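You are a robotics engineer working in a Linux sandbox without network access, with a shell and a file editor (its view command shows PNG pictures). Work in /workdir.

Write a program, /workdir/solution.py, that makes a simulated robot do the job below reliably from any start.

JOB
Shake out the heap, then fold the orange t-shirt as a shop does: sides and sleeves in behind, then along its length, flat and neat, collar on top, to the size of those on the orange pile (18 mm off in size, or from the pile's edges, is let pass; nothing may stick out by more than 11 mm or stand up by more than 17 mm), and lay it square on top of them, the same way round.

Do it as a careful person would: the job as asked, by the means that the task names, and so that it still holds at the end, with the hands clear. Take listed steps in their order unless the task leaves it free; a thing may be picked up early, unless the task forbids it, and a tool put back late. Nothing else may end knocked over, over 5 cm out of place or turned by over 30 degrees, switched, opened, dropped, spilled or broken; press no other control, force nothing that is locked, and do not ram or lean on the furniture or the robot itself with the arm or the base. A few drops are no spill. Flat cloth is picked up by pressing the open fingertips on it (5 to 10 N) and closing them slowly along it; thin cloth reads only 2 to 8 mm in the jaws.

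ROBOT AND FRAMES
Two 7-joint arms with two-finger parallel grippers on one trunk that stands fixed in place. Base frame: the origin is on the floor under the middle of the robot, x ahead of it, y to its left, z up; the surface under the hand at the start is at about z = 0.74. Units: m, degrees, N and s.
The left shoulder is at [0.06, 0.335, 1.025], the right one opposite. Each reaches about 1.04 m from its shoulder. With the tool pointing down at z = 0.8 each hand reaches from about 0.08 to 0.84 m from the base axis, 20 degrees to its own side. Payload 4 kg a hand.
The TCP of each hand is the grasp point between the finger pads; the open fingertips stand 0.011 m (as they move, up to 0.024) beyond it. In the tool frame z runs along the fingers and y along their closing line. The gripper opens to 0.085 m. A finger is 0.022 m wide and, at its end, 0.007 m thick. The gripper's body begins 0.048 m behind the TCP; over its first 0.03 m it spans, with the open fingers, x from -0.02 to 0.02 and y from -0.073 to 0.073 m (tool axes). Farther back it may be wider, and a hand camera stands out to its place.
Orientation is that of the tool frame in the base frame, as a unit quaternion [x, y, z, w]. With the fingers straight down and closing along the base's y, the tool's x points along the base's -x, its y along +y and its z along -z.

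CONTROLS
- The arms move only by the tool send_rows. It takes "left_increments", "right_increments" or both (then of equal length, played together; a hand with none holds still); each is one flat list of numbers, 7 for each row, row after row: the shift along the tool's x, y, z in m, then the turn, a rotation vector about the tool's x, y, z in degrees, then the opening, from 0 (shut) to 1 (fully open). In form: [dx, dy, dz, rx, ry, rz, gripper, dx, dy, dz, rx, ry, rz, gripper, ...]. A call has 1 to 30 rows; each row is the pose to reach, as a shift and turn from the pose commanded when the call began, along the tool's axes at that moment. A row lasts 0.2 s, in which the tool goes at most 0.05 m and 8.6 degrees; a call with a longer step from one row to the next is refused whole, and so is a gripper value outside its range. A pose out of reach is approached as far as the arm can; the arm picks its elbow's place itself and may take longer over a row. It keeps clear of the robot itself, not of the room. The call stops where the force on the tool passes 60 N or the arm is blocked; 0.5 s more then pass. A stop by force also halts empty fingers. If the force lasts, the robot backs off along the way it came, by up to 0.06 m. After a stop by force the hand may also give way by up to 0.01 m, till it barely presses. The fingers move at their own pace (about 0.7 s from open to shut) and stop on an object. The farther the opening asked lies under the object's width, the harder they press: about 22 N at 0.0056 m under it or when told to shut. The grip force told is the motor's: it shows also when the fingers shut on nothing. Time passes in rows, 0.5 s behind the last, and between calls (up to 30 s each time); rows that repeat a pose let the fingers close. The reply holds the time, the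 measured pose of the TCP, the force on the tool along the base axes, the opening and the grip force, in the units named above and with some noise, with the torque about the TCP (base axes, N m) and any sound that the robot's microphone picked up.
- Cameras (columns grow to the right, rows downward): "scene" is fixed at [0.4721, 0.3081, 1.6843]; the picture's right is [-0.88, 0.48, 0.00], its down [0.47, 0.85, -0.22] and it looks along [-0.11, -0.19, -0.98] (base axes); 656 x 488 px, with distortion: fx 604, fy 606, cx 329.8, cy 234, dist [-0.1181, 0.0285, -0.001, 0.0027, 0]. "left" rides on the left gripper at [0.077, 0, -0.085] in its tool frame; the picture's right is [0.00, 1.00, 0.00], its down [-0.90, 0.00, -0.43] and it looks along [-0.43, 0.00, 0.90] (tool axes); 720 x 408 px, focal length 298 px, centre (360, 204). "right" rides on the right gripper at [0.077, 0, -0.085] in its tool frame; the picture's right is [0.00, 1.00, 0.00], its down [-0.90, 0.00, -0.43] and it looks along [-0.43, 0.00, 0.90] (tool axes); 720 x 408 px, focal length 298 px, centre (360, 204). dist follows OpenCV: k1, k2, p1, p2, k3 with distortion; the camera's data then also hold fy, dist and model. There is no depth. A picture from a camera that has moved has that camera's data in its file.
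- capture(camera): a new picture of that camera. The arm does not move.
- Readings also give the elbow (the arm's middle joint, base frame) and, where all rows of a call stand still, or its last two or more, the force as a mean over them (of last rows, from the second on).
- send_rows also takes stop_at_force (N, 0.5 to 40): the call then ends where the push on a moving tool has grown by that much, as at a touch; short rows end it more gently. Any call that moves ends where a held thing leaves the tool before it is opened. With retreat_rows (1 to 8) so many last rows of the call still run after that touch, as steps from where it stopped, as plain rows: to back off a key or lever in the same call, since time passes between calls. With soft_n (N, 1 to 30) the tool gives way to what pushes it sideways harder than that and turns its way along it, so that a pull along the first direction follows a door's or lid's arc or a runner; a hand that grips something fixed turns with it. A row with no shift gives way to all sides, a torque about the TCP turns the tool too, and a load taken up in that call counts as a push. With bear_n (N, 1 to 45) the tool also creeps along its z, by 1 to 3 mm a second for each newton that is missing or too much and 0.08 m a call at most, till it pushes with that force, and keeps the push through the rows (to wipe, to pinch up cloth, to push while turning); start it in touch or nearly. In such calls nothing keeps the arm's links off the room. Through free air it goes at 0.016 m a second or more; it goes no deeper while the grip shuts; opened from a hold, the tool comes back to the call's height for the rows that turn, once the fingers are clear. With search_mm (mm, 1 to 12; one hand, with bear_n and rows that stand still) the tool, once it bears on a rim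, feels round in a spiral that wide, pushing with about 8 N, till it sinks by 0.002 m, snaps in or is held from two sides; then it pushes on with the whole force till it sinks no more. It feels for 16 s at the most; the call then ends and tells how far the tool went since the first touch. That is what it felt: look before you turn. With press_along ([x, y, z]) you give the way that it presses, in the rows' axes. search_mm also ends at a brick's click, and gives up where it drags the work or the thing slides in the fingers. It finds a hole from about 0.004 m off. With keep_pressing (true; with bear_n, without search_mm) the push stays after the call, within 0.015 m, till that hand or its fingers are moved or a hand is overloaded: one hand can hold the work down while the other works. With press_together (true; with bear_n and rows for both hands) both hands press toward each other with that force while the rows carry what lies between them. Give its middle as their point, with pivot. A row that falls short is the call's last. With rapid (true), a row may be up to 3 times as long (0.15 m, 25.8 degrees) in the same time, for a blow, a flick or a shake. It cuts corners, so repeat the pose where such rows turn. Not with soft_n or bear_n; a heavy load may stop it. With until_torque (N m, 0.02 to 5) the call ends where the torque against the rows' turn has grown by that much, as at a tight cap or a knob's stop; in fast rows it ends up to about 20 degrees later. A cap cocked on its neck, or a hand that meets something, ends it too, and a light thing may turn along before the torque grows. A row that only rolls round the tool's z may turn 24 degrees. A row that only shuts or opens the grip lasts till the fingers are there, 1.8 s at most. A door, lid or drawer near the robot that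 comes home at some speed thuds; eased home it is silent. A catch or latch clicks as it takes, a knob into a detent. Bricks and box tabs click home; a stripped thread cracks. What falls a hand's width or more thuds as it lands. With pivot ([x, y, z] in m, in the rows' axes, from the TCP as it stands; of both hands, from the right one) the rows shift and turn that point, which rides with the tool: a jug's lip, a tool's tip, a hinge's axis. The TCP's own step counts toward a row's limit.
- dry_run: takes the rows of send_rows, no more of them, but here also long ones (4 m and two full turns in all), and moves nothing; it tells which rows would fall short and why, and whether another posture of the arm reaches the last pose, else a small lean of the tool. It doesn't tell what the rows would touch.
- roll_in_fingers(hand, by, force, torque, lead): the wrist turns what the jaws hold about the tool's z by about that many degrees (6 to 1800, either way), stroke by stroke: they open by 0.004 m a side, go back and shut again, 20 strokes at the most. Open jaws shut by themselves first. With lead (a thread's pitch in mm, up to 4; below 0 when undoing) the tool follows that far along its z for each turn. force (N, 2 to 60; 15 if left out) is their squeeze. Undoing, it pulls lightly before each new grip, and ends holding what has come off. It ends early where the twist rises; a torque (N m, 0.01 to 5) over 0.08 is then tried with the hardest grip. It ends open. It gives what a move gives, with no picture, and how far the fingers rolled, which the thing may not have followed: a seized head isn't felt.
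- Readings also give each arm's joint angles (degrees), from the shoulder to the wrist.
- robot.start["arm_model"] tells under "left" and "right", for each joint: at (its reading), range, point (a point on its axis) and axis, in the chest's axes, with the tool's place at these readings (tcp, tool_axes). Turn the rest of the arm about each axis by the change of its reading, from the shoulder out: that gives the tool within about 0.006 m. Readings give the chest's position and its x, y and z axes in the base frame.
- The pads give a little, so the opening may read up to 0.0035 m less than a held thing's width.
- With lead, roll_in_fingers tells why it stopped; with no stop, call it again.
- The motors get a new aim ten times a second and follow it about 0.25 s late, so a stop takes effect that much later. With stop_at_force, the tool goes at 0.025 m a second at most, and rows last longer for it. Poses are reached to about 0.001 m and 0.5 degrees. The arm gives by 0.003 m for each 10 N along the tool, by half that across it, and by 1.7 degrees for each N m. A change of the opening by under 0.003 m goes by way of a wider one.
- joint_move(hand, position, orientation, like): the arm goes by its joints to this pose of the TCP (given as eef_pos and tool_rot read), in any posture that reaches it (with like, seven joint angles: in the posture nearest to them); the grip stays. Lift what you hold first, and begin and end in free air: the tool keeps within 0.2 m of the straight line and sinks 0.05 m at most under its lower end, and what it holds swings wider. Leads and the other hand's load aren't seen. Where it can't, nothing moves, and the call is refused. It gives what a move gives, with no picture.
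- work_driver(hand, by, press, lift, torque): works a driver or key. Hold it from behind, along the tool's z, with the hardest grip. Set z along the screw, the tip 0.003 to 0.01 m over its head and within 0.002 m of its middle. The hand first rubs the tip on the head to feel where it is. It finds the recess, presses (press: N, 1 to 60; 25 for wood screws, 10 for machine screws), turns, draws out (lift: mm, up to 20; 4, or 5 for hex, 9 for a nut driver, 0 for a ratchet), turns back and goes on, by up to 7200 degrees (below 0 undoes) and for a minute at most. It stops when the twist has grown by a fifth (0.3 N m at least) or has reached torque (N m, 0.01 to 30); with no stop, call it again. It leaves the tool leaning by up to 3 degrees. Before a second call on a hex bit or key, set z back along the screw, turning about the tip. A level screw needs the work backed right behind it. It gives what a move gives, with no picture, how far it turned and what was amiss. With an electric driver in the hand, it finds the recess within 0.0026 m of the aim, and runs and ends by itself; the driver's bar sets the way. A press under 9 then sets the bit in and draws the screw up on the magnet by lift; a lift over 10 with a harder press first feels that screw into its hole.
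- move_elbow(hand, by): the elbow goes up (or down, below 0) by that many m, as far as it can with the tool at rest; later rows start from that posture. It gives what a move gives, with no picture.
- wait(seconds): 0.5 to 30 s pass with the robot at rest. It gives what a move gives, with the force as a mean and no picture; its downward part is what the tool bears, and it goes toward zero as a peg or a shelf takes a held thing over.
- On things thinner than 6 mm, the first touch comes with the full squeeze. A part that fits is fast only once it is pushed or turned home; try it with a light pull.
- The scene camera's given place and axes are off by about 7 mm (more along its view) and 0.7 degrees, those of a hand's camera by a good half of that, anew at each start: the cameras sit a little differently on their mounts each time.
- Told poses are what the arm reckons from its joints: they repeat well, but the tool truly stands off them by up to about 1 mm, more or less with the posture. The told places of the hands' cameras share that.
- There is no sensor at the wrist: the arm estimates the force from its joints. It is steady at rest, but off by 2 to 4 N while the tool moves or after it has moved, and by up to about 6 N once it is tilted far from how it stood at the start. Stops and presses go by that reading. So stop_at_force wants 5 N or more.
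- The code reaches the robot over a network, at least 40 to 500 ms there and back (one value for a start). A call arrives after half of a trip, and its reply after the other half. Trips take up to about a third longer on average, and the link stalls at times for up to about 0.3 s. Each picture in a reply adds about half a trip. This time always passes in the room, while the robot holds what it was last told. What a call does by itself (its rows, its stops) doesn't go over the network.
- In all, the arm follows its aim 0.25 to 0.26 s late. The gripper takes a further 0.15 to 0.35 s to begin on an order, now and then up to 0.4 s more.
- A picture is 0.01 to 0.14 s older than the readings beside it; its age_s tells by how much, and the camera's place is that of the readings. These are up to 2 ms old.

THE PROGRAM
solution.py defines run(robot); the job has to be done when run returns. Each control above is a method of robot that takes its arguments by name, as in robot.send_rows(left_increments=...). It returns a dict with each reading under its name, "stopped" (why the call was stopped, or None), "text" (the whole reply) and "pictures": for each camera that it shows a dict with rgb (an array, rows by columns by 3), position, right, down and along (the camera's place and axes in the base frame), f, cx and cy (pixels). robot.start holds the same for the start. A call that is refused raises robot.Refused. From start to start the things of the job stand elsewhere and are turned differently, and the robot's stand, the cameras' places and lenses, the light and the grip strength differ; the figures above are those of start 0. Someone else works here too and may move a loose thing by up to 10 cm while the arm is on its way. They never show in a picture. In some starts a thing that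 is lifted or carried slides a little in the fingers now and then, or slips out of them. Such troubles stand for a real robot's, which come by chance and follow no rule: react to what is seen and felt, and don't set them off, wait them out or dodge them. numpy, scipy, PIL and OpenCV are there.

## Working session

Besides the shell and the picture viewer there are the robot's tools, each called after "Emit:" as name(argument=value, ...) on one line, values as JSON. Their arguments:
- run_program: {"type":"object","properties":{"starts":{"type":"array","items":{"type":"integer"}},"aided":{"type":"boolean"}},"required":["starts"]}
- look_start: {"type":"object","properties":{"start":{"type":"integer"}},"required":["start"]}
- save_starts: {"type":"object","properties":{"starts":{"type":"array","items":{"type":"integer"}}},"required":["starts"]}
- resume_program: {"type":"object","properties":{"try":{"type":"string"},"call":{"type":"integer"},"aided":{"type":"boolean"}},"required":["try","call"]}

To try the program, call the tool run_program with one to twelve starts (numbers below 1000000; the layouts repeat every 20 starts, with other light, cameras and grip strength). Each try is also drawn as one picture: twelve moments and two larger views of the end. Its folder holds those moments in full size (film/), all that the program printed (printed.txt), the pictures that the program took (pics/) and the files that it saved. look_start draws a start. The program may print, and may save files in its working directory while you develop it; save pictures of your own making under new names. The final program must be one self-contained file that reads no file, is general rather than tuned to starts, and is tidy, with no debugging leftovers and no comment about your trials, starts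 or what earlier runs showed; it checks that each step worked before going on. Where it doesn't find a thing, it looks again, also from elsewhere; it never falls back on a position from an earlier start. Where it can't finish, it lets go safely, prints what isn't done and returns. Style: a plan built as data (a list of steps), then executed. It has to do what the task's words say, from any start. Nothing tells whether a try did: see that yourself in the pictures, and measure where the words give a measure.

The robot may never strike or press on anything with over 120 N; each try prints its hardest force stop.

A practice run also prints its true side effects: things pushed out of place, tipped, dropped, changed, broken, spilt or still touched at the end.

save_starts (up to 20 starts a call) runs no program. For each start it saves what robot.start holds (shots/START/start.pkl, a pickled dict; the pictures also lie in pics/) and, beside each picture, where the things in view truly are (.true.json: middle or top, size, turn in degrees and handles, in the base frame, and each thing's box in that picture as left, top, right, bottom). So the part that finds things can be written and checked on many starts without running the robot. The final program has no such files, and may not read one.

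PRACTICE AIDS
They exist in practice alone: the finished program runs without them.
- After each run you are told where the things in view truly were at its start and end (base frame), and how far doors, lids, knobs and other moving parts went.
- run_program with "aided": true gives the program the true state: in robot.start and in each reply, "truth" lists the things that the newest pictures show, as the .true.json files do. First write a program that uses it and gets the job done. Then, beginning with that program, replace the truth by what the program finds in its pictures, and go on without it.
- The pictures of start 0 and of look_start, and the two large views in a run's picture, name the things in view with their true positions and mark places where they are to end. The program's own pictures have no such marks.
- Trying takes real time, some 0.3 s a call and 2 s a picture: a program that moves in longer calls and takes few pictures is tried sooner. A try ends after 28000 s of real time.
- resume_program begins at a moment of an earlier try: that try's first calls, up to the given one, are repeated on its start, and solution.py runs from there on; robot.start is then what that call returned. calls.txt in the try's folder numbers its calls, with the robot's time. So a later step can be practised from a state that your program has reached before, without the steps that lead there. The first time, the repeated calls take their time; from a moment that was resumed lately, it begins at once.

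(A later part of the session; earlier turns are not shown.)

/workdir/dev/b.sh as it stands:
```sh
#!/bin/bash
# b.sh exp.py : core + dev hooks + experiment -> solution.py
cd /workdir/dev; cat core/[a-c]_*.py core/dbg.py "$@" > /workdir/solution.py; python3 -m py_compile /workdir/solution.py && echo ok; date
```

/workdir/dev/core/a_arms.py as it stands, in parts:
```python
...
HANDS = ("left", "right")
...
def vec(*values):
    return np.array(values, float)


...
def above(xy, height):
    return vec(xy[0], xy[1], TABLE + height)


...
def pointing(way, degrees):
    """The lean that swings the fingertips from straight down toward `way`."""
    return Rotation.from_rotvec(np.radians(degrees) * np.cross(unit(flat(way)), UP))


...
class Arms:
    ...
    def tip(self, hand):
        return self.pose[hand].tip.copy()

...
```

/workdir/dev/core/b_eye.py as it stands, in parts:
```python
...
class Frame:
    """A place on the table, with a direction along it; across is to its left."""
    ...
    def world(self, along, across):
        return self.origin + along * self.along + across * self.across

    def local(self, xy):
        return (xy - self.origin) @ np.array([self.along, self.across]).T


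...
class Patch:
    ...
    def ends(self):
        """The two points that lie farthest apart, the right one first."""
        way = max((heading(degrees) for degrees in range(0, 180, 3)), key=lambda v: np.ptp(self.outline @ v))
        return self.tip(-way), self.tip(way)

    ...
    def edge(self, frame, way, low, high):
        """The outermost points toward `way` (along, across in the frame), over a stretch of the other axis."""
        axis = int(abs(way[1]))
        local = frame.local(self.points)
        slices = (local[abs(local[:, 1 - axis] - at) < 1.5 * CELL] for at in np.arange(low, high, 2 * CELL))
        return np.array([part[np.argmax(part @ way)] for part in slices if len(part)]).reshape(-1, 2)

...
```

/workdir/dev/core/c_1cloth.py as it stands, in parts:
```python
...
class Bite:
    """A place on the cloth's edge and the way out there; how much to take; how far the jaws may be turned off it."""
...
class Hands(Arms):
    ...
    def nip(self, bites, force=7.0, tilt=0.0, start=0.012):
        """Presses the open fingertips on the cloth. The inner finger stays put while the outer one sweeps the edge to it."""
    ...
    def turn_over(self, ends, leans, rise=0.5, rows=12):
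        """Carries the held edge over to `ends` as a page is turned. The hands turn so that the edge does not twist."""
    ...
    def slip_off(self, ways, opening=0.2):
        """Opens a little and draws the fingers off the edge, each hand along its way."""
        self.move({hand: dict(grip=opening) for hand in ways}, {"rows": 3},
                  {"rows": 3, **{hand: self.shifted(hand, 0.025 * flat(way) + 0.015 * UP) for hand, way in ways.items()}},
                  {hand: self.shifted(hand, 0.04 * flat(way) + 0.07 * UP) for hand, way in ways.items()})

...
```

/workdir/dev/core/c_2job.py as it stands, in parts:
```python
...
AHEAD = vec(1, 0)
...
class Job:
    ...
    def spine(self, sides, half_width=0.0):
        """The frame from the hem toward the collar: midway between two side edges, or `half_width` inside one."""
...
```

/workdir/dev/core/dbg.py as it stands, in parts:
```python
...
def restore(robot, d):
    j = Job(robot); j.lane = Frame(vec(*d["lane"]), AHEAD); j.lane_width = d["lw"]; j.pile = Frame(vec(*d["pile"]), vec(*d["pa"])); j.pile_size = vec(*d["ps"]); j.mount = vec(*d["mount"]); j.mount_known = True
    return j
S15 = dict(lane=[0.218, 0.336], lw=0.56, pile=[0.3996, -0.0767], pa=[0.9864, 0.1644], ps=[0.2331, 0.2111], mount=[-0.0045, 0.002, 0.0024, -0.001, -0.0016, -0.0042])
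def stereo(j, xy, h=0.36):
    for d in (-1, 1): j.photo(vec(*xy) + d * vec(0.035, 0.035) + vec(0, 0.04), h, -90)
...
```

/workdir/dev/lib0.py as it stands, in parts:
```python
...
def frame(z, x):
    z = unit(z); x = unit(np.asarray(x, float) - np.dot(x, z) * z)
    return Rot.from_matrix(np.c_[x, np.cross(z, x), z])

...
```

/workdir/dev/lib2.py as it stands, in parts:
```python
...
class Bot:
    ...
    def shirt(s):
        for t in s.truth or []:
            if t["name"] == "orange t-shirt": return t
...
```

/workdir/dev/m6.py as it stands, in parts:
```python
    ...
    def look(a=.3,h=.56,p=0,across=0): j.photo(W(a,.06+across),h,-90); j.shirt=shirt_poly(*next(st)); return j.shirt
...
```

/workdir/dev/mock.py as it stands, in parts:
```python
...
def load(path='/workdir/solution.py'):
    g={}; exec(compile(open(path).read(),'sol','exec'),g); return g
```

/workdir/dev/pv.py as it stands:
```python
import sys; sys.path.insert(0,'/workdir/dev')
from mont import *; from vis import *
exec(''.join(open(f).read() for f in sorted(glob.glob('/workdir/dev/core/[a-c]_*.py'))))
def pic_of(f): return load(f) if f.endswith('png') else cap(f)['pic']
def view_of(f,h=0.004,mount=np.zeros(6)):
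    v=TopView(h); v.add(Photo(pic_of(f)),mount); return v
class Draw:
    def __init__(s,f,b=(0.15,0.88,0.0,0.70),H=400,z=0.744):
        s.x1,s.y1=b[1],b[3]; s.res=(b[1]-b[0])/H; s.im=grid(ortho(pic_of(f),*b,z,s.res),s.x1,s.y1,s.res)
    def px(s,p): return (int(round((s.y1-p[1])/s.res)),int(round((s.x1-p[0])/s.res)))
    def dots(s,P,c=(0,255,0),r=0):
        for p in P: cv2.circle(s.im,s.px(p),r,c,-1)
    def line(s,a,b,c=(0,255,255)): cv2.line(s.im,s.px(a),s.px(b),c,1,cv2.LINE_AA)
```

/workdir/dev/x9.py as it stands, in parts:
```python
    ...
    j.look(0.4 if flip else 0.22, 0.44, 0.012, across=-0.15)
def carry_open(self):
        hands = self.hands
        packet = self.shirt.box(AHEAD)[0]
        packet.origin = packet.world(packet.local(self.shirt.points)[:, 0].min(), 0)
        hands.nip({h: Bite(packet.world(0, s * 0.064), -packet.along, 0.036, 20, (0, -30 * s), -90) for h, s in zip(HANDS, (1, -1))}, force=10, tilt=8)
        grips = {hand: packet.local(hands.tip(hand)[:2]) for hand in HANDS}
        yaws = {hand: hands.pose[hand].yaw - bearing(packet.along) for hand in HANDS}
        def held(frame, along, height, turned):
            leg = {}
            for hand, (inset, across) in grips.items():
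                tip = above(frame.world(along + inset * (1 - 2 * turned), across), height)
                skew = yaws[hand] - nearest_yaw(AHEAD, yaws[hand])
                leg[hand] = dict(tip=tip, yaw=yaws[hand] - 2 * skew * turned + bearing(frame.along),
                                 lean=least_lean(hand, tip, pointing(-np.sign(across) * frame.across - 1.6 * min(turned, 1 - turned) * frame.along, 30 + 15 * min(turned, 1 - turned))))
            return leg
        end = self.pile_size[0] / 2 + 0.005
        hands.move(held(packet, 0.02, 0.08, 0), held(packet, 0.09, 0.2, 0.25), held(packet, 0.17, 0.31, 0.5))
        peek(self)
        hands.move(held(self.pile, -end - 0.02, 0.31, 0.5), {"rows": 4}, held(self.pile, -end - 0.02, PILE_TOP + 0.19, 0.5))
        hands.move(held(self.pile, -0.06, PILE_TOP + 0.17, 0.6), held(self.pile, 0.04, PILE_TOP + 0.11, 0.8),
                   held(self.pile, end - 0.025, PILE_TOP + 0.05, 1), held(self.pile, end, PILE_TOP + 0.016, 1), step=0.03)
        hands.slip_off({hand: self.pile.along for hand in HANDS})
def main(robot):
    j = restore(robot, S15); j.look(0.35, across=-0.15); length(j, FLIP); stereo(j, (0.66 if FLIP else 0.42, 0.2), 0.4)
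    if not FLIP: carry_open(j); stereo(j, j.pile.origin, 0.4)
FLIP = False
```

Emit:
resume_program(try="039_start15", call=104, aided=true)

```text
start 15: the program ran to its end; ended at 269 s after 26 calls; force stops 0; side effects: none; picture: runs/040_start15/film.png
truly, at the start (base frame, m): orange t-shirt middle [0.436, 0.308, 0.776], its own corners (two of the hem, then the upper outer ends) [[0.509, 0.304, 0.743], [0.424, 0.287, 0.76], [0.42, 0.409, 0.741], [0.49, 0.231, 0.741]], the middle of its top edge [0.343, 0.356, 0.742], 17% lying open; folded orange t-shirt middle [0.394, -0.072, 0.771], turned -79.0 degrees; folded orange t-shirt middle [0.405, -0.059, 0.75], turned -82.0 degrees; pink wiping cloth middle [0.575, 0.759, 0.766], its own corners [[0.61, 0.67, 0.754], [0.599, 0.741, 0.745], [0.541, 0.881, 0.786], [0.613, 0.7, 0.777]], 24% lying open
truly, at the end (base frame, m): orange t-shirt middle [0.373, -0.073, 0.795], its own corners (two of the hem, then the upper outer ends) [[0.492, -0.026, 0.8], [0.501, -0.129, 0.804], [0.338, -0.027, 0.797], [0.332, -0.063, 0.786]], the middle of its top edge [0.479, -0.06, 0.797], 28% lying open; folded orange t-shirt middle [0.394, -0.072, 0.771], turned -79.0 degrees; folded orange t-shirt middle [0.405, -0.059, 0.75], turned -82.0 degrees; shirt tub middle [0.612, -0.364, 0.775], turned 1.0 degrees
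```

```bash
cd /workdir; ls; cat dev/seq.py dev/hm.py
```

```text
__pycache__
dev
pics
runs
shots
solution.py
start0
tmp
"""seq.py run 'starts' pattern : ortho montage of the captures whose name matches"""
exec(open('/workdir/dev/pv.py').read())
import re,argparse
ap=argparse.ArgumentParser(); ap.add_argument('run'); ap.add_argument('starts'); ap.add_argument('pat'); ap.add_argument('-c',type=int,default=6); ap.add_argument('-H',type=int,default=260); ap.add_argument('-b',default='0.18,0.86,0.02,0.68'); ap.add_argument('-l',type=int,default=99); ap.add_argument('-z',type=float,default=0.744)
a=ap.parse_args(); ims=[];lab=[]
for s in a.starts.split(','):
    for d in sorted(glob.glob(f'/workdir/runs/{a.run}_start{s}')):
        for f in [f for f in sorted(glob.glob(d+'/cap*.pkl')) if re.search(a.pat,f.split('/')[-1])][-a.l:]:
            ims.append(Draw(f,tuple(map(float,a.b.split(','))),a.H,a.z).im); n=f.split('/')[-1]; lab.append(f.split('/')[-2].replace('_start','s')+' '+n[4:7]+n[12:-4])
mont(ims,min(a.c,len(ims)),None,labels=lab)
"""hm.py run starts [-b box] : stereo height maps from pairs of *stereo captures"""
exec(open('/workdir/dev/pv.py').read())
import re,argparse,ast
def relief(p1,p2,b,mount=np.zeros(6),res=0.001,z0=0.0,z1=0.06):
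    X,Y=np.meshgrid(np.arange(b[1],b[0],-res),np.arange(b[3],b[2],-res),indexing='ij'); zs=np.arange(z0-0.006,z1,0.001)
    ph=[Photo(p) for p in (p1,p2)]; gs=[]
    for p in (p1,p2):
        g=np.log(p['rgb'].astype(np.float32).sum(2)+8); g=cv2.GaussianBlur(g,(0,0),0.7)-cv2.GaussianBlur(g,(0,0),3); gs.append(g/np.sqrt(cv2.GaussianBlur(g*g,(0,0),3)+1e-5))
    cost=[]; cols=[]
    for z in zs:
        P=np.dstack([X,Y,np.full(X.shape,TABLE+z)]); w=[]
        for f,g in zip(ph,gs):
            r,c=(v.astype(np.float32) for v in f.pixels(P,mount)); w.append(cv2.remap(g,c,r,cv2.INTER_LINEAR))
        cols.append(cv2.remap(p2['rgb'],c,r,cv2.INTER_LINEAR)); cost.append(cv2.GaussianBlur(np.minimum((w[0]-w[1])**2,2.5),(0,0),0.0035/res))
    k=np.argmin(cost,0); k=ndimage.median_filter(k,5); col=np.take_along_axis(np.array(cols),k[None,:,:,None],0)[0]
    return zs[k],col[...,::-1].copy()
if __name__=='__main__':
    ap=argparse.ArgumentParser(); ap.add_argument('run'); ap.add_argument('starts'); ap.add_argument('-b',default='0.22,0.76,0.18,0.52'); ap.add_argument('-H',type=int,default=400); ap.add_argument('-c',type=int,default=6); ap.add_argument('-l',type=int,default=99); ap.add_argument('-z',type=float,default=0.0); ap.add_argument('-m',default='')
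    a=ap.parse_args(); b=tuple(map(float,a.b.split(','))); ims=[]; lab=[]
    for s in a.starts.split(','):
        for d in sorted(glob.glob(f'/workdir/runs/{a.run}_start{s}')):
            fs=sorted(glob.glob(d+'/cap*stereo.pkl'))[-2*a.l:]; t=open(d+'/log.txt').read(); m=re.findall(r"'mount': (\[[^]]*\])",t)
            mount=np.array(ast.literal_eval(m[-1])) if m else np.array([-0.0045,0.002,0.0024,-0.001,-0.0016,-0.0042]) if s=='15' else np.zeros(6)
            for f1,f2 in zip(fs[::2],fs[1::2]):
                h,col=relief(cap(f1)['pic'],cap(f2)['pic'],b,mount,z0=a.z,z1=a.z+0.065); o=(col[...,2].astype(int)-col[...,0]>55); o=ndimage.binary_fill_holes(o)
                c=cv2.applyColorMap(np.clip((h-a.z)/0.05*255,0,255).astype(np.uint8),cv2.COLORMAP_TURBO); c[~o]=200
                for i in range(50): c[-8:,i*4:i*4+4]=cv2.applyColorMap(np.uint8([[i*255//50]]),cv2.COLORMAP_TURBO)[0,0]*(i%10!=0)
                oo=ndimage.binary_erosion(o,iterations=4); print(f1.split('/')[-2],f1.split('/')[-1][:7],'h pct 10/50/90/99',np.round((np.percentile(h[oo],[10,50,90,99])-a.z)*1000))
                ims+=[grid(col,b[1],b[3],0.001),c]; lab+=[d[14:].replace('_start','s')+' '+f1.split('/')[-1][4:7],'']
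    mont(ims,min(a.c,len(ims)),a.H,labels=lab)
```

```bash
cd /workdir/dev; cat ../runs/040_start15/log.txt | cut -c1-200; python3 hm.py 040 15 -b 0.22,0.58,-0.24,0.36 -H 420
```

```text
#1 r150 t220 look L[0.588, 0.186, 1.203] w85.1 F2 R[0.47, -0.26, 1.013] w38.4 F3 
#2 cap 1 left look open 0.52 top 0.787
#3 r154 t223 length/nip/come_down L[0.774, 0.284, 0.779] w38.4 F2 R[0.79, 0.098, 0.777] w38.4 F2 
#4 r170 t226 length/nip L[0.764, 0.265, 0.768] w3.0 F9 R[0.781, 0.119, 0.767] w3.0 F9 
#5 r193 t231 length/turn_over L[0.333, 0.257, 0.778] w2.7 F1 R[0.322, 0.104, 0.776] w3.0 F2 
#6 r202 t234 length/slip_off L[0.296, 0.273, 0.847] w16.7 F3 R[0.287, 0.084, 0.846] w17.1 F4 
#7 r203 t236 length/look/ease R[0.287, 0.085, 0.845] w17.1 F3 E[0.24, -0.21, 1.39] 
#8 r205 t240 length/look L[0.439, 0.192, 1.078] w85.1 F1 R[0.47, -0.258, 1.011] w38.0 F3 
#9 cap 2 left length/look open 0.26 top 0.784
#10 r207 t242 stereo L[0.385, 0.151, 1.04] w85.1 F2 R[0.471, -0.261, 1.012] w38.0 F3 
#11 cap 3 left stereo open 0.26 top 0.784
#12 r208 t243 stereo L[0.456, 0.221, 1.039] w85.1 F3 R[0.47, -0.26, 1.012] w38.0 F3 
#13 cap 4 left stereo open 0.26 top 0.784
#14 r213 t247 carry_open/nip/come_down L[0.322, 0.256, 0.774] w38.8 F2 R[0.321, 0.112, 0.774] w38.0 F1 
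#15 r229 t249 carry_open/nip L[0.341, 0.249, 0.77] w4.2 F11 R[0.342, 0.119, 0.769] w6.1 F10 
#16 r251 t253 carry_open L[0.488, 0.251, 1.066] w3.4 F3 R[0.488, 0.12, 1.063] w4.6 F2 
#17 cap 5 scene carry_open/peek open 0.08 top 1.064
PEEK  neck [0.453, 0.192, 1.037] tips(out of plane +x/up, across) [(115, 47), (132, 12)] z [0.913, 0.916]
#18 r271 t257 carry_open L[0.259, -0.036, 0.988] w3.4 F2 R[0.279, -0.162, 0.987] w4.6 F3 E[0.19, -0.4, 1.42] 
#19 r289 t260 carry_open L[0.472, 0.002, 0.816] w3.4 F6 R[0.493, -0.127, 0.816] w4.6 F5 E[0.35, -0.42, 1.31] 
#20 r311 t263 carry_open/slip_off L[0.512, 0.01, 0.885] w17.5 F3 R[0.532, -0.121, 0.885] w17.1 F2 E[0.34, -0.41, 1.33] 
#21 r312 t264 stereo/ease L[0.513, 0.009, 0.885] w17.5 F3 E[0.3, 0.3, 1.37] 
#22 r313 t266 stereo/ease R[0.532, -0.121, 0.885] w17.1 F2 E[0.32, -0.34, 1.35] 
#23 r314 t268 stereo L[0.373, -0.122, 1.033] w85.1 F2 R[0.471, -0.26, 1.013] w38.4 F3  left hand out of reach, approached as far as the arm can: row 8 (row 8: the arm would meet the other arm; short b
#24 cap 6 left stereo open 0.28 top 0.821
#25 r316 t269 stereo L[0.434, -0.056, 1.039] w85.1 F2 R[0.47, -0.26, 1.011] w38.4 F3 
#26 cap 7 left stereo open 0.28 top 0.821
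040_start15 cap_003 h pct 10/50/90/99 [15. 27. 37. 42.]
040_start15 cap_006 h pct 10/50/90/99 [46. 60. 64. 64.]
```

View /workdir/runs/040_start15/film.png

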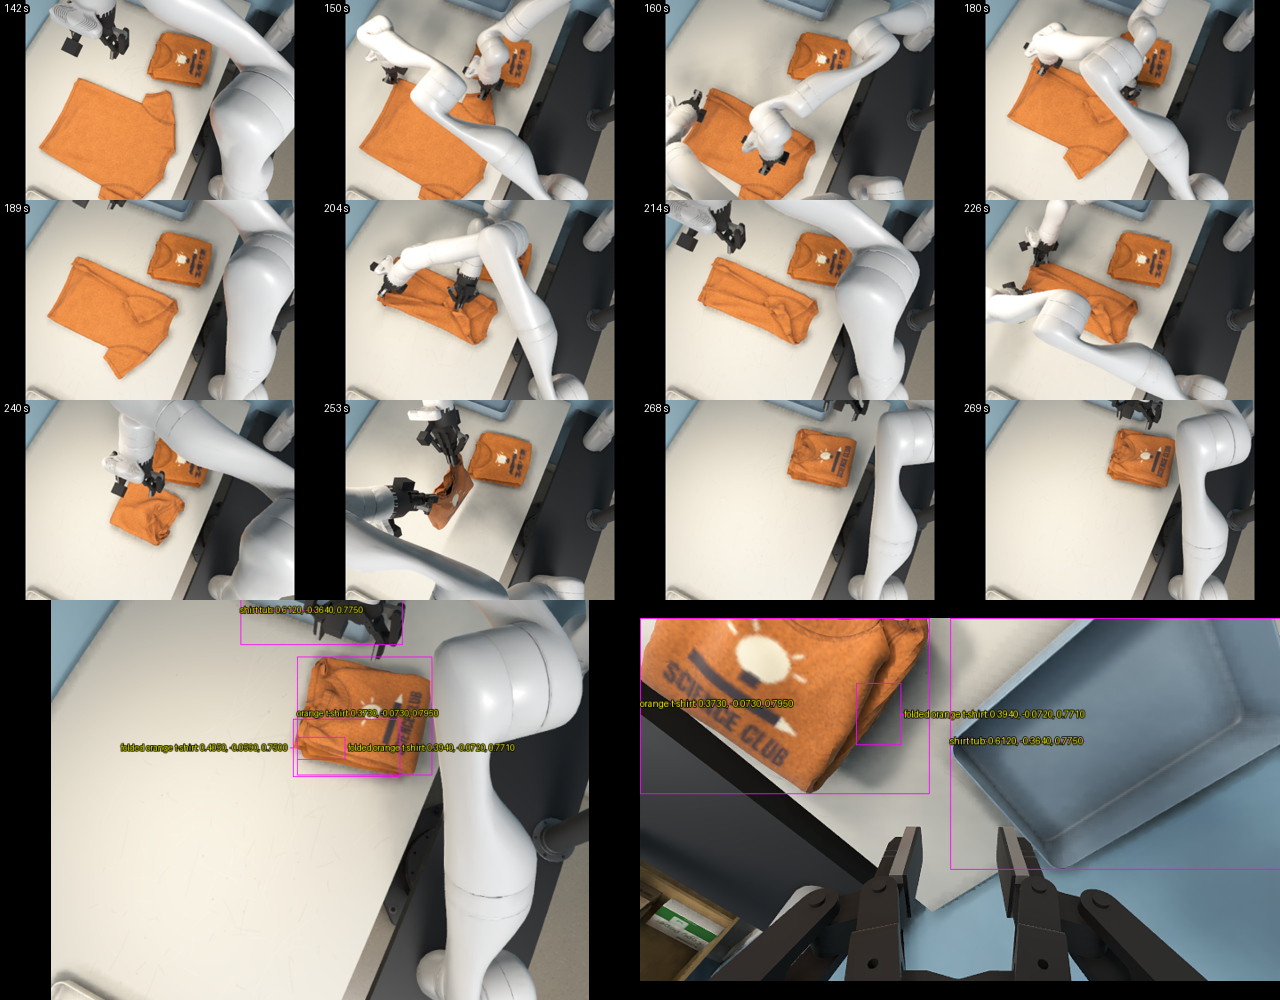

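```bash
cd /workdir/dev; cat both.sh; sh both.sh "python3 hm.py 040 15 -b 0.26,0.6,0.02,0.36 -H 420 -c 2 -l 2" "python3 hm.py 040 15 -b 0.23,0.57,-0.24,0.10 -H 420 -l 1 -z 0.04"
```

```text
# both.sh 'raw args' 'seq args'
cd /workdir/dev; eval python3 $1; cp ../tmp/a.jpg ../tmp/b.jpg; eval python3 $2; python3 -c "
import cv2,numpy as np
a=cv2.imread('/workdir/tmp/a.jpg');b=cv2.imread('/workdir/tmp/b.jpg')
if a.shape[0]==b.shape[0]: m=np.hstack([b,a])
else: w=max(a.shape[1],b.shape[1]); m=np.vstack([np.pad(m,((0,0),(0,w-m.shape[1]),(0,0))) for m in (b,a)])
cv2.imwrite('/workdir/tmp/a.jpg',m)"
python3.13: can't open file '/workdir/dev/python3': [Errno 2] No such file or directory
python3.13: can't open file '/workdir/dev/python3': [Errno 2] No such file or directory
```

View /workdir/tmp/a.jpg

```text
read_image /workdir/tmp/a.jpg failed: ret.returncode=1, ret.stderr=b'convert: the picture is 5616x422 pixels; each side may be at most 4096\n'
```

```bash
cd /workdir/dev; sh both.sh "hm.py 040 15 -b 0.26,0.6,0.02,0.36 -H 380 -c 4 -l 2" "hm.py 040 15 -b 0.23,0.57,-0.24,0.10 -H 460 -l 1 -z 0.04"
```

```text
040_start15 cap_003 h pct 10/50/90/99 [13. 25. 37. 42.]
040_start15 cap_006 h pct 10/50/90/99 [-2. 47. 59. 61.]
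040_start15 cap_006 h pct 10/50/90/99 [ 9. 20. 30. 33.]
```

View /workdir/tmp/a.jpg

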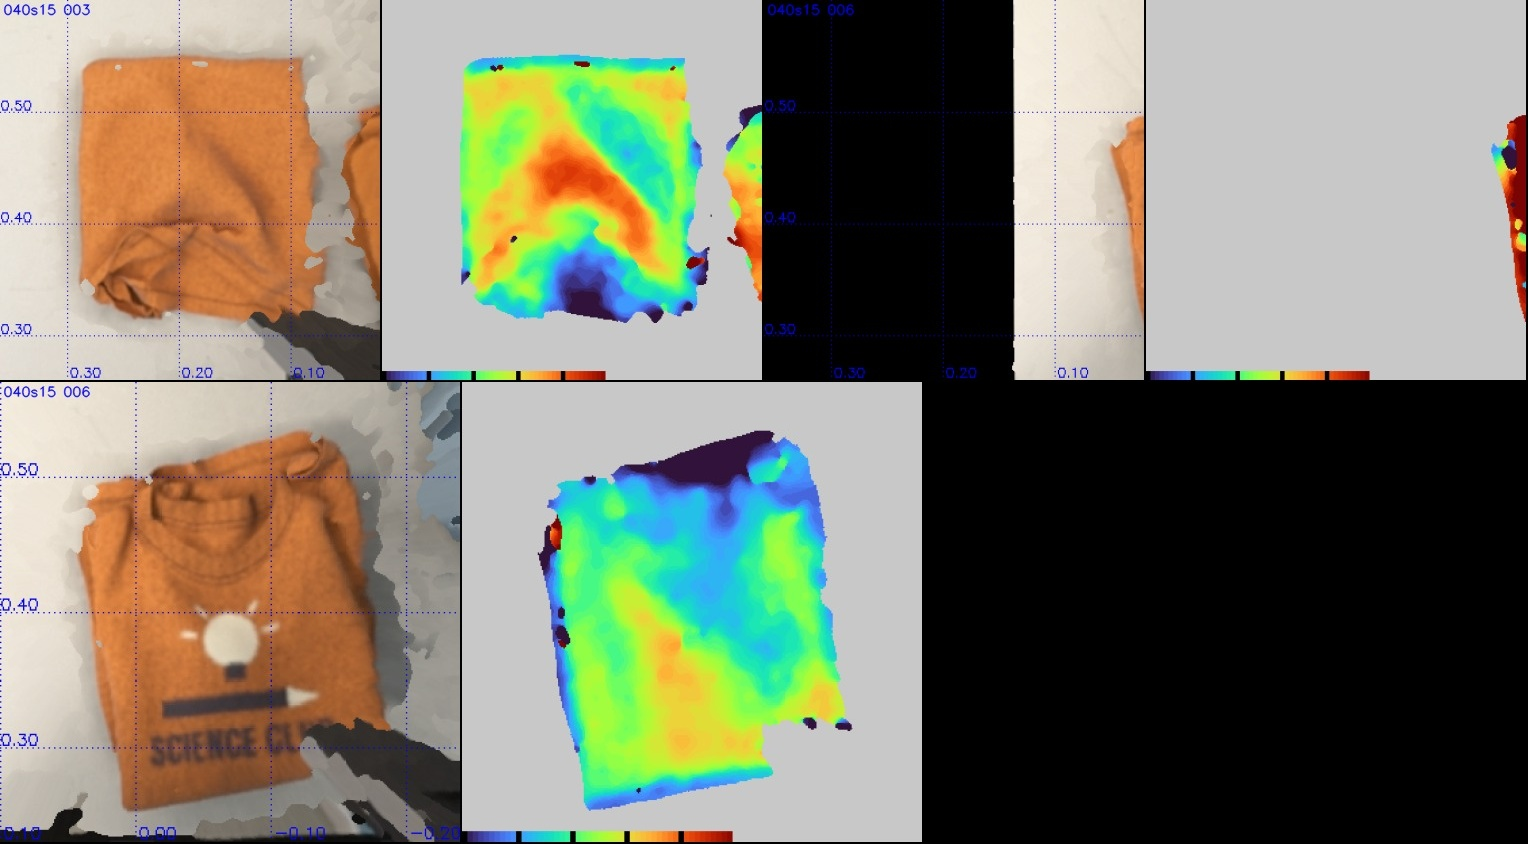

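```bash
cd /workdir/dev
grep -n "fold_length" ../runs/039_start15/log.txt | cut -c1-170
python3 - <<'E'
s=open('x9.py').read()
i=s.index('def carry_open'); k=s.index('def main')
new='''def ebites(j, frame, c, depth):
    bites = {}
    for hand, side in zip(HANDS, (1, -1)):
        across = side * np.sign(frame.along[0]) * c
        along = np.median(j.shirt.edge(frame, vec(-1, 0), across - 0.012, across + 0.012)[:, 0])
        bites[hand] = Bite(frame.world(along, across), -frame.along, depth, 20, (0, -30 * side), -90)
    return bites
def length(j, flip):
    hands = j.hands; frame = j.spine((1, -1)); top = frame.local(j.shirt.points)[:, 0].max(); mid = frame.world((top - 0.005) / 2, 0)
    leans = {hand: pointing(side * frame.across + flip * AHEAD * 0.6, 30) for hand, side in zip(HANDS, (1, -1))}
    f = Frame(frame.world(top, 0), -frame.along) if flip else frame
    hands.nip(ebites(j, f, 0.08 if flip else 0.066, 0.036 if flip else 0.028), force=10, tilt=8)
    crease = Frame(mid, -f.along); ends = {}
    for hand in HANDS:
        out, across = crease.local(hands.tip(hand)[:2]); ends[hand] = above(crease.world(-out, across + 0.003 * np.sign(across)), 0.02)
    hands.turn_over(ends, leans, 0.33)
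    hands.slip_off({hand: -crease.along for hand in HANDS})
    j.look(0.4 if flip else 0.22, 0.44, 0.012, across=-0.15)
'''+s[i:k].replace("end = self.pile_size[0] / 2 + 0.005","end = self.pile_size[0] / 2 + 0.018")+'''def main(robot):
    FLIP = not robot.start.get("truth")
    j = restore(robot, S15); j.look(0.35, across=-0.15); length(j, FLIP); stereo(j, (0.66 if FLIP else 0.42, 0.2), 0.4)
    if not FLIP: carry_open(j); stereo(j, j.pile.origin + vec(0, 0.04), 0.42)
'''
open('x10.py','w').write(new)
E
sh b.sh x10.py; cat m6.py
```

```text
38:#38 r309 t224 fold_length/fold/nip L[0.763, 0.267, 0.768] w4.2 F9 R[0.781, 0.119, 0.766] w3.4 F7 
39:#39 r342 t228 fold_length/fold/turn_over L[0.338, 0.255, 0.776] w4.2 F4 R[0.323, 0.11, 0.777] w3.0 F2 
40:#40 r379 t236 fold_length/fold/slip_off L[0.298, 0.254, 0.846] w16.7 F3 R[0.283, 0.11, 0.848] w17.1 F2 
41:#41 r379 t237 fold_length/look/ease R[0.284, 0.11, 0.847] w17.1 F2 E[0.23, -0.19, 1.38] 
42:#42 r382 t240 fold_length/look L[0.438, 0.193, 1.078] w85.1 F2 R[0.47, -0.261, 1.012] w38.8 F3 
43:#43 cap 11 left fold_length/look open 0.25 top 0.785
ok
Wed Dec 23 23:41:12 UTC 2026
exec(open("/workdir/dev/m3.py").read().split("\nif __name__")[0])
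for flip in (False,True):
    L=LAY[0]; m,j=job(*L); W=j.lane.world; f2=Frame(vec(.79,.19),heading(180)); st=iter([(f2,0,0),(f2,0,0,.25)])
    def look(a=.3,h=.56,p=0,across=0): j.photo(W(a,.06+across),h,-90); j.shirt=shirt_poly(*next(st)); return j.shirt
    j.look=look; look(); length(j,flip); print('ok')
    if not flip: carry_open(j)
```

Emit:
resume_program(try="039_start15", call=104, aided=true)

```text
start 15: the program ran to its end; ended at 220 s after 2 calls; force stops 0; side effects: none; picture: runs/041_start15/film.png
truly, at the start (base frame, m): orange t-shirt middle [0.436, 0.308, 0.776], its own corners (two of the hem, then the upper outer ends) [[0.509, 0.304, 0.743], [0.424, 0.287, 0.76], [0.42, 0.409, 0.741], [0.49, 0.231, 0.741]], the middle of its top edge [0.343, 0.356, 0.742], 17% lying open; folded orange t-shirt middle [0.394, -0.072, 0.771], turned -79.0 degrees; folded orange t-shirt middle [0.405, -0.059, 0.75], turned -82.0 degrees; pink wiping cloth middle [0.575, 0.759, 0.766], its own corners [[0.61, 0.67, 0.754], [0.599, 0.741, 0.745], [0.541, 0.881, 0.786], [0.613, 0.7, 0.777]], 24% lying open
truly, at the end (base frame, m): orange t-shirt middle [0.54, 0.192, 0.748], its own corners (two of the hem, then the upper outer ends) [[0.784, 0.243, 0.752], [0.8, 0.12, 0.749], [0.441, 0.243, 0.752], [0.478, 0.207, 0.779]], the middle of its top edge [0.327, 0.188, 0.742], 52% lying open; shirt tub middle [0.612, -0.364, 0.775], turned 1.0 degrees; folded orange t-shirt middle [0.394, -0.072, 0.771], turned -79.0 degrees; folded orange t-shirt middle [0.405, -0.059, 0.75], turned -82.0 degrees
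EXC Trouble('the right hand cannot touch the table at [0.8  0.13]')
```

Emit:
resume_program(try="039_start15", call=104, aided=false)

```text
start 15: the program ran to its end; ended at 240 s after 12 calls; force stops 0; side effects: none; picture: runs/042_start15/film.png
truly, at the start (base frame, m): orange t-shirt middle [0.436, 0.308, 0.776], its own corners (two of the hem, then the upper outer ends) [[0.509, 0.304, 0.743], [0.424, 0.287, 0.76], [0.42, 0.409, 0.741], [0.49, 0.231, 0.741]], the middle of its top edge [0.343, 0.356, 0.742], 17% lying open; folded orange t-shirt middle [0.394, -0.072, 0.771], turned -79.0 degrees; folded orange t-shirt middle [0.405, -0.059, 0.75], turned -82.0 degrees; pink wiping cloth middle [0.575, 0.759, 0.766], its own corners [[0.61, 0.67, 0.754], [0.599, 0.741, 0.745], [0.541, 0.881, 0.786], [0.613, 0.7, 0.777]], 24% lying open
truly, at the end (base frame, m): orange t-shirt middle [0.665, 0.197, 0.754], its own corners (two of the hem, then the upper outer ends) [[0.781, 0.243, 0.749], [0.796, 0.126, 0.752], [0.673, 0.248, 0.76], [0.608, 0.223, 0.764]], the middle of its top edge [0.771, 0.201, 0.75], 27% lying open; shirt tub middle [0.612, -0.364, 0.775], turned 1.0 degrees; folded orange t-shirt middle [0.394, -0.072, 0.771], turned -79.0 degrees; folded orange t-shirt middle [0.405, -0.059, 0.75], turned -82.0 degrees
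```

```bash
cd /workdir/dev; grep -hE "nip |turn_over|STOP|Trouble|reach" ../runs/04[12]_start15/log.txt | cut -c1-170; sh both.sh "hm.py 041 15 -b 0.26,0.6,0.02,0.36 -H 380 -c 4 -l 2" "hm.py 042 15 -b 0.5,0.84,0.02,0.36 -H 380 -l 1"; cp ../tmp/a.jpg ../tmp/c.jpg; python3 hm.py 041 15 -b 0.23,0.57,-0.24,0.10 -H 380 -l 1 -z 0.04; python3 -c "
import cv2
a=cv2.imread('/workdir/tmp/a.jpg');c=cv2.imread('/workdir/tmp/c.jpg');print(a.shape,c.shape); c[:a.shape[0],-a.shape[1]:]=a; cv2.imwrite('/workdir/tmp/a.jpg',c)"
```

```text
    raise Trouble(f"the {hand} hand cannot touch the table at {np.round(spot[:2], 2)}")
<run_path>.Trouble: the right hand cannot touch the table at [0.8  0.13]
#4 r27 t226 length/nip L[0.361, 0.262, 0.767] w2.3 F5 R[0.374, 0.102, 0.768] w5.3 F8 
#5 r57 t230 length/turn_over L[0.734, 0.275, 0.782] w1.9 F3 R[0.73, 0.106, 0.779] w4.2 F4 
042_start15 cap_003 h pct 10/50/90/99 [10. 20. 32. 37.]
(1226, 1528, 3) (1226, 1528, 3)Traceback (most recent call last):
  File "/workdir/dev/hm.py", line 30, in <module>
    mont(ims,min(a.c,len(ims)),a.H,labels=lab)
    ~~~~^^^^^^^^^^^^^^^^^^^^^^^^^^^^^^^^^^^^^^
  File "/workdir/dev/mont.py", line 5, in mont
    w=max(m.shape[1] for m in ims)
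ValueError: max() iterable argument is empty
Traceback (most recent call last):
  File "/workdir/dev/hm.py", line 30, in <module>
    mont(ims,min(a.c,len(ims)),a.H,labels=lab)
    ~~~~^^^^^^^^^^^^^^^^^^^^^^^^^^^^^^^^^^^^^^
  File "/workdir/dev/mont.py", line 5, in mont
    w=max(m.shape[1] for m in ims)
ValueError: max() iterable argument is empty
```

View /workdir/tmp/a.jpg

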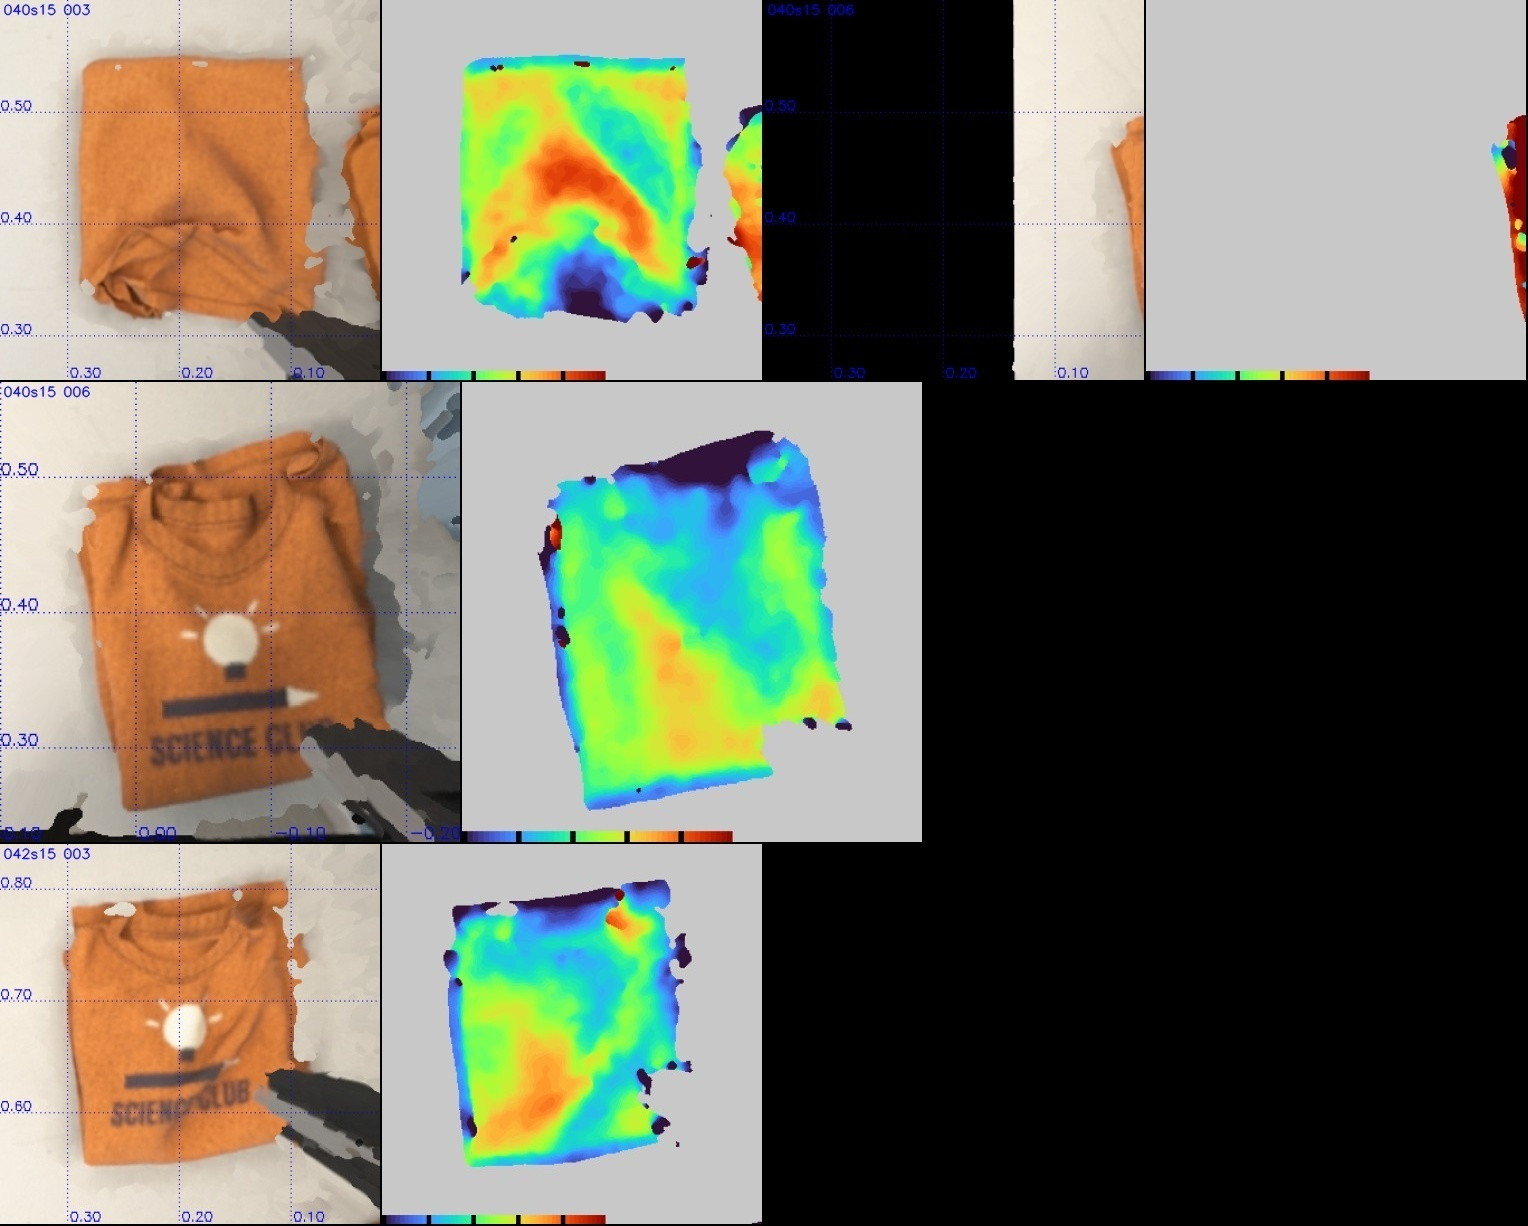

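```bash
cd /workdir/dev; ls ../runs/039_start15/*.pkl | xargs -n1 basename | tr '\n' ' '; grep -E "fold_(right|left)|slide" ../runs/039_start15/log.txt | cut -c1-150; python3 hm.py 039 15 -b 0.26,0.84,0.04,0.36 -H 520 -c 6 -l 3; python3 -c "
import cv2;print(cv2.imread('/workdir/tmp/a.jpg').shape)"
```

```text
cap_001_left_look.pkl cap_002_left_look.pkl cap_003_left_look.pkl cap_004_left_stereo.pkl cap_005_left_stereo.pkl cap_006_left_look.pkl cap_007_left_look.pkl cap_008_left_look.pkl cap_009_left_stereo.pkl cap_010_left_stereo.pkl cap_011_left_look.pkl cap_012_left_stereo.pkl cap_013_left_stereo.pkl cap_014_left_find_pile.pkl cap_015_scene_peek.pkl cap_016_scene_peek.pkl cap_017_scene_peek.pkl cap_018_left_stereo.pkl cap_019_left_stereo.pkl #6 r130 t153 fold_right/fold/nip L[0.742, 0.188, 0.766] w2.7 F11 R[0.392, 0.101, 0.766] w3.4 F9 
#7 r151 t157 fold_right/fold/turn_over L[0.734, 0.263, 0.772] w2.7 F2 R[0.39, 0.337, 0.776] w3.4 F3 
#8 r163 t160 fold_right/fold/slip_off L[0.734, 0.304, 0.842] w16.7 F2 R[0.39, 0.377, 0.844] w17.5 F2 
#9 r168 t162 fold_right/look/ease L[0.734, 0.303, 0.842] w16.7 F1 E[0.37, 0.44, 1.28] 
#10 r170 t166 fold_right/look L[0.52, 0.345, 1.197] w85.1 F1 R[0.471, -0.258, 1.013] w38.4 F2 
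#11 cap 3 left fold_right/look open 0.74 top 0.771
#16 r178 t175 slide_over/slide/come_down L[0.678, 0.243, 0.779] w25.5 F1 R[0.35, 0.26, 0.778] w25.1 F2 
#17 r189 t177 slide_over/slide L[0.683, 0.242, 0.769] w25.5 F6 R[0.35, 0.268, 0.769] w25.1 F7 
#18 r200 t180 slide_over/slide L[0.734, 0.113, 0.769] w25.8 F5 R[0.401, 0.118, 0.769] w25.1 F7 
#19 r205 t181 slide_over/slide L[0.734, 0.112, 0.825] w25.5 F2 R[0.401, 0.116, 0.826] w25.1 F2 
#20 r208 t183 slide_over/look/ease R[0.401, 0.116, 0.826] w25.1 F2 E[0.3, -0.2, 1.34] 
#21 r209 t187 slide_over/look L[0.584, 0.239, 1.201] w85.1 F1 R[0.47, -0.26, 1.012] w38.0 F1 
#22 cap 6 left slide_over/look open 0.76 top 0.77
#23 r211 t189 slide_over/look L[0.6, 0.067, 1.215] w85.1 F2 R[0.47, -0.26, 1.012] w38.0 F2 
#24 cap 7 left slide_over/look open 0.76 top 0.77
#26 r235 t198 fold_left/fold/nip L[0.769, 0.349, 0.766] w2.7 F7 R[0.461, 0.413, 0.766] w3.4 F7 
#27 r265 t204 fold_left/fold/turn_over L[0.767, 0.25, 0.772] w2.7 F2 R[0.464, 0.176, 0.772] w3.0 F4 
#28 r281 t206 fold_left/fold/slip_off L[0.767, 0.21, 0.841] w16.7 F3 R[0.463, 0.135, 0.842] w17.1 F2 
#29 r282 t209 fold_left/look/ease L[0.767, 0.21, 0.842] w16.7 F3 E[0.36, 0.15, 1.26] 
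#30 r283 t210 fold_left/look/ease R[0.463, 0.136, 0.842] w17.1 F3 E[0.34, -0.22, 1.32] 
#31 r286 t214 fold_left/look L[0.589, 0.186, 1.205] w85.1 F1 R[0.47, -0.26, 1.012] w38.4 F1 
#32 cap 8 left fold_left/look open 0.52 top 0.787
039_start15 cap_009 h pct 10/50/90/99 [-2.  6. 16. 35.]
039_start15 cap_012 h pct 10/50/90/99 [15. 27. 35. 40.]
039_start15 cap_018 h pct 10/50/90/99 [46. 57. 64. 64.]
(522, 1728, 3)
```

View /workdir/tmp/a.jpg

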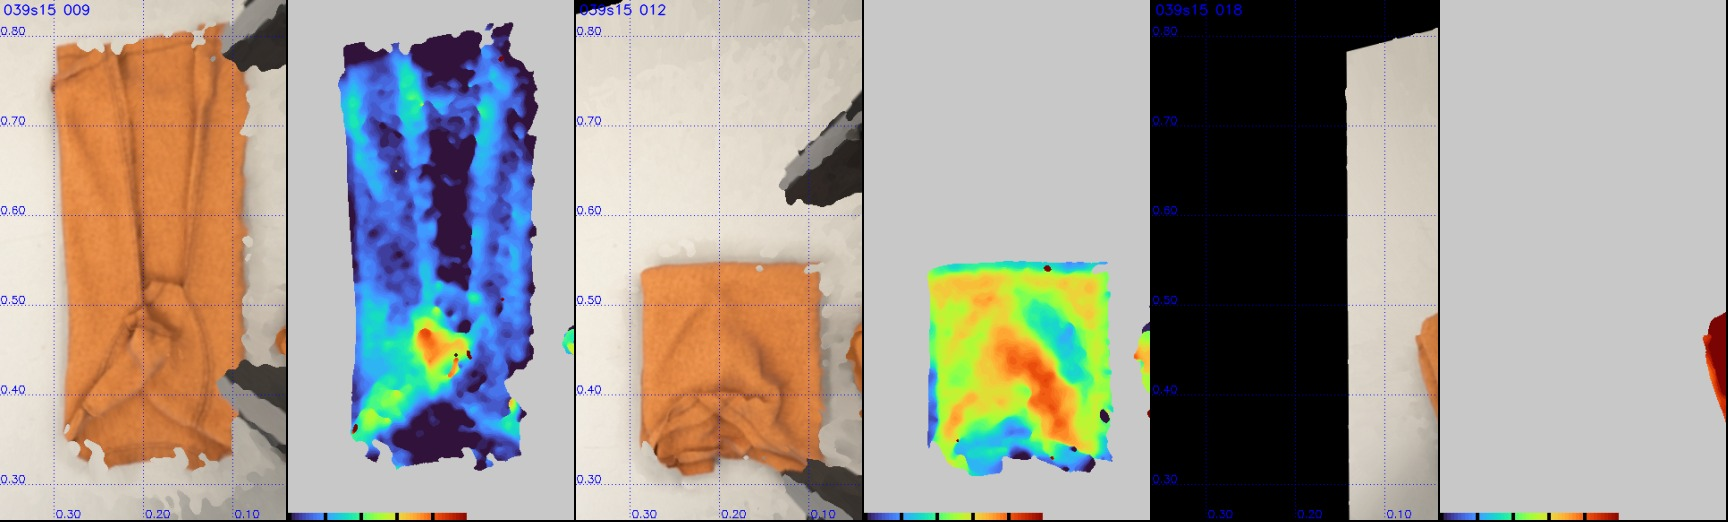

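```bash
cd /workdir/dev; python3 seq.py 039 15 'cap_00[1368]' -c 4 -H 420 -b 0.2,1.06,-0.2,0.64; python3 -c "
import cv2;print(cv2.imread('/workdir/tmp/a.jpg').shape)"; ls ../shots | head -30; python3 - <<'E'
import json,glob
for s in range(20):
    t=json.load(open(sorted(glob.glob(f'/workdir/shots/{s}/pics/*scene.true.json'))[0]))
    t=t if isinstance(t,list) else t.get('things',t)
    if s==0: print([ (x['name'],x.get('size')) for x in t])
    print(s,[(x['name'][:9],[round(v,2) for v in x.get('middle',[])[:2]],x.get('turn_deg',x.get('turned'))) for x in t if 'folded orange' in x['name'] or 'tub' in x['name']][::1][:3:2])
E
```

```text
(423, 1652, 3)
0
1
10
11
12
13
14
15
16
17
18
19
2
3
4
5
6
7
8
9
[('orange t-shirt', None), ('folded orange t-shirt', [0.215, 0.244, 0.021]), ('folded orange t-shirt', [0.215, 0.244, 0.021])]
0 [('folded or', [], None)]
1 [('folded or', [], None)]
2 [('folded or', [], None)]
3 [('folded or', [], None)]
4 [('folded or', [], None)]
5 [('folded or', [], None)]
6 [('folded or', [], None)]
7 [('folded or', [], None)]
8 [('folded or', [], None)]
9 [('folded or', [], None)]
10 [('folded or', [], None)]
11 [('folded or', [], None)]
12 [('folded or', [], None)]
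13 [('folded or', [], None)]
14 [('folded or', [], None)]
15 [('folded or', [], None)]
16 [('folded or', [], None)]
17 [('folded or', [], None)]
18 [('folded or', [], None)]
19 [('folded or', [], None)]
```

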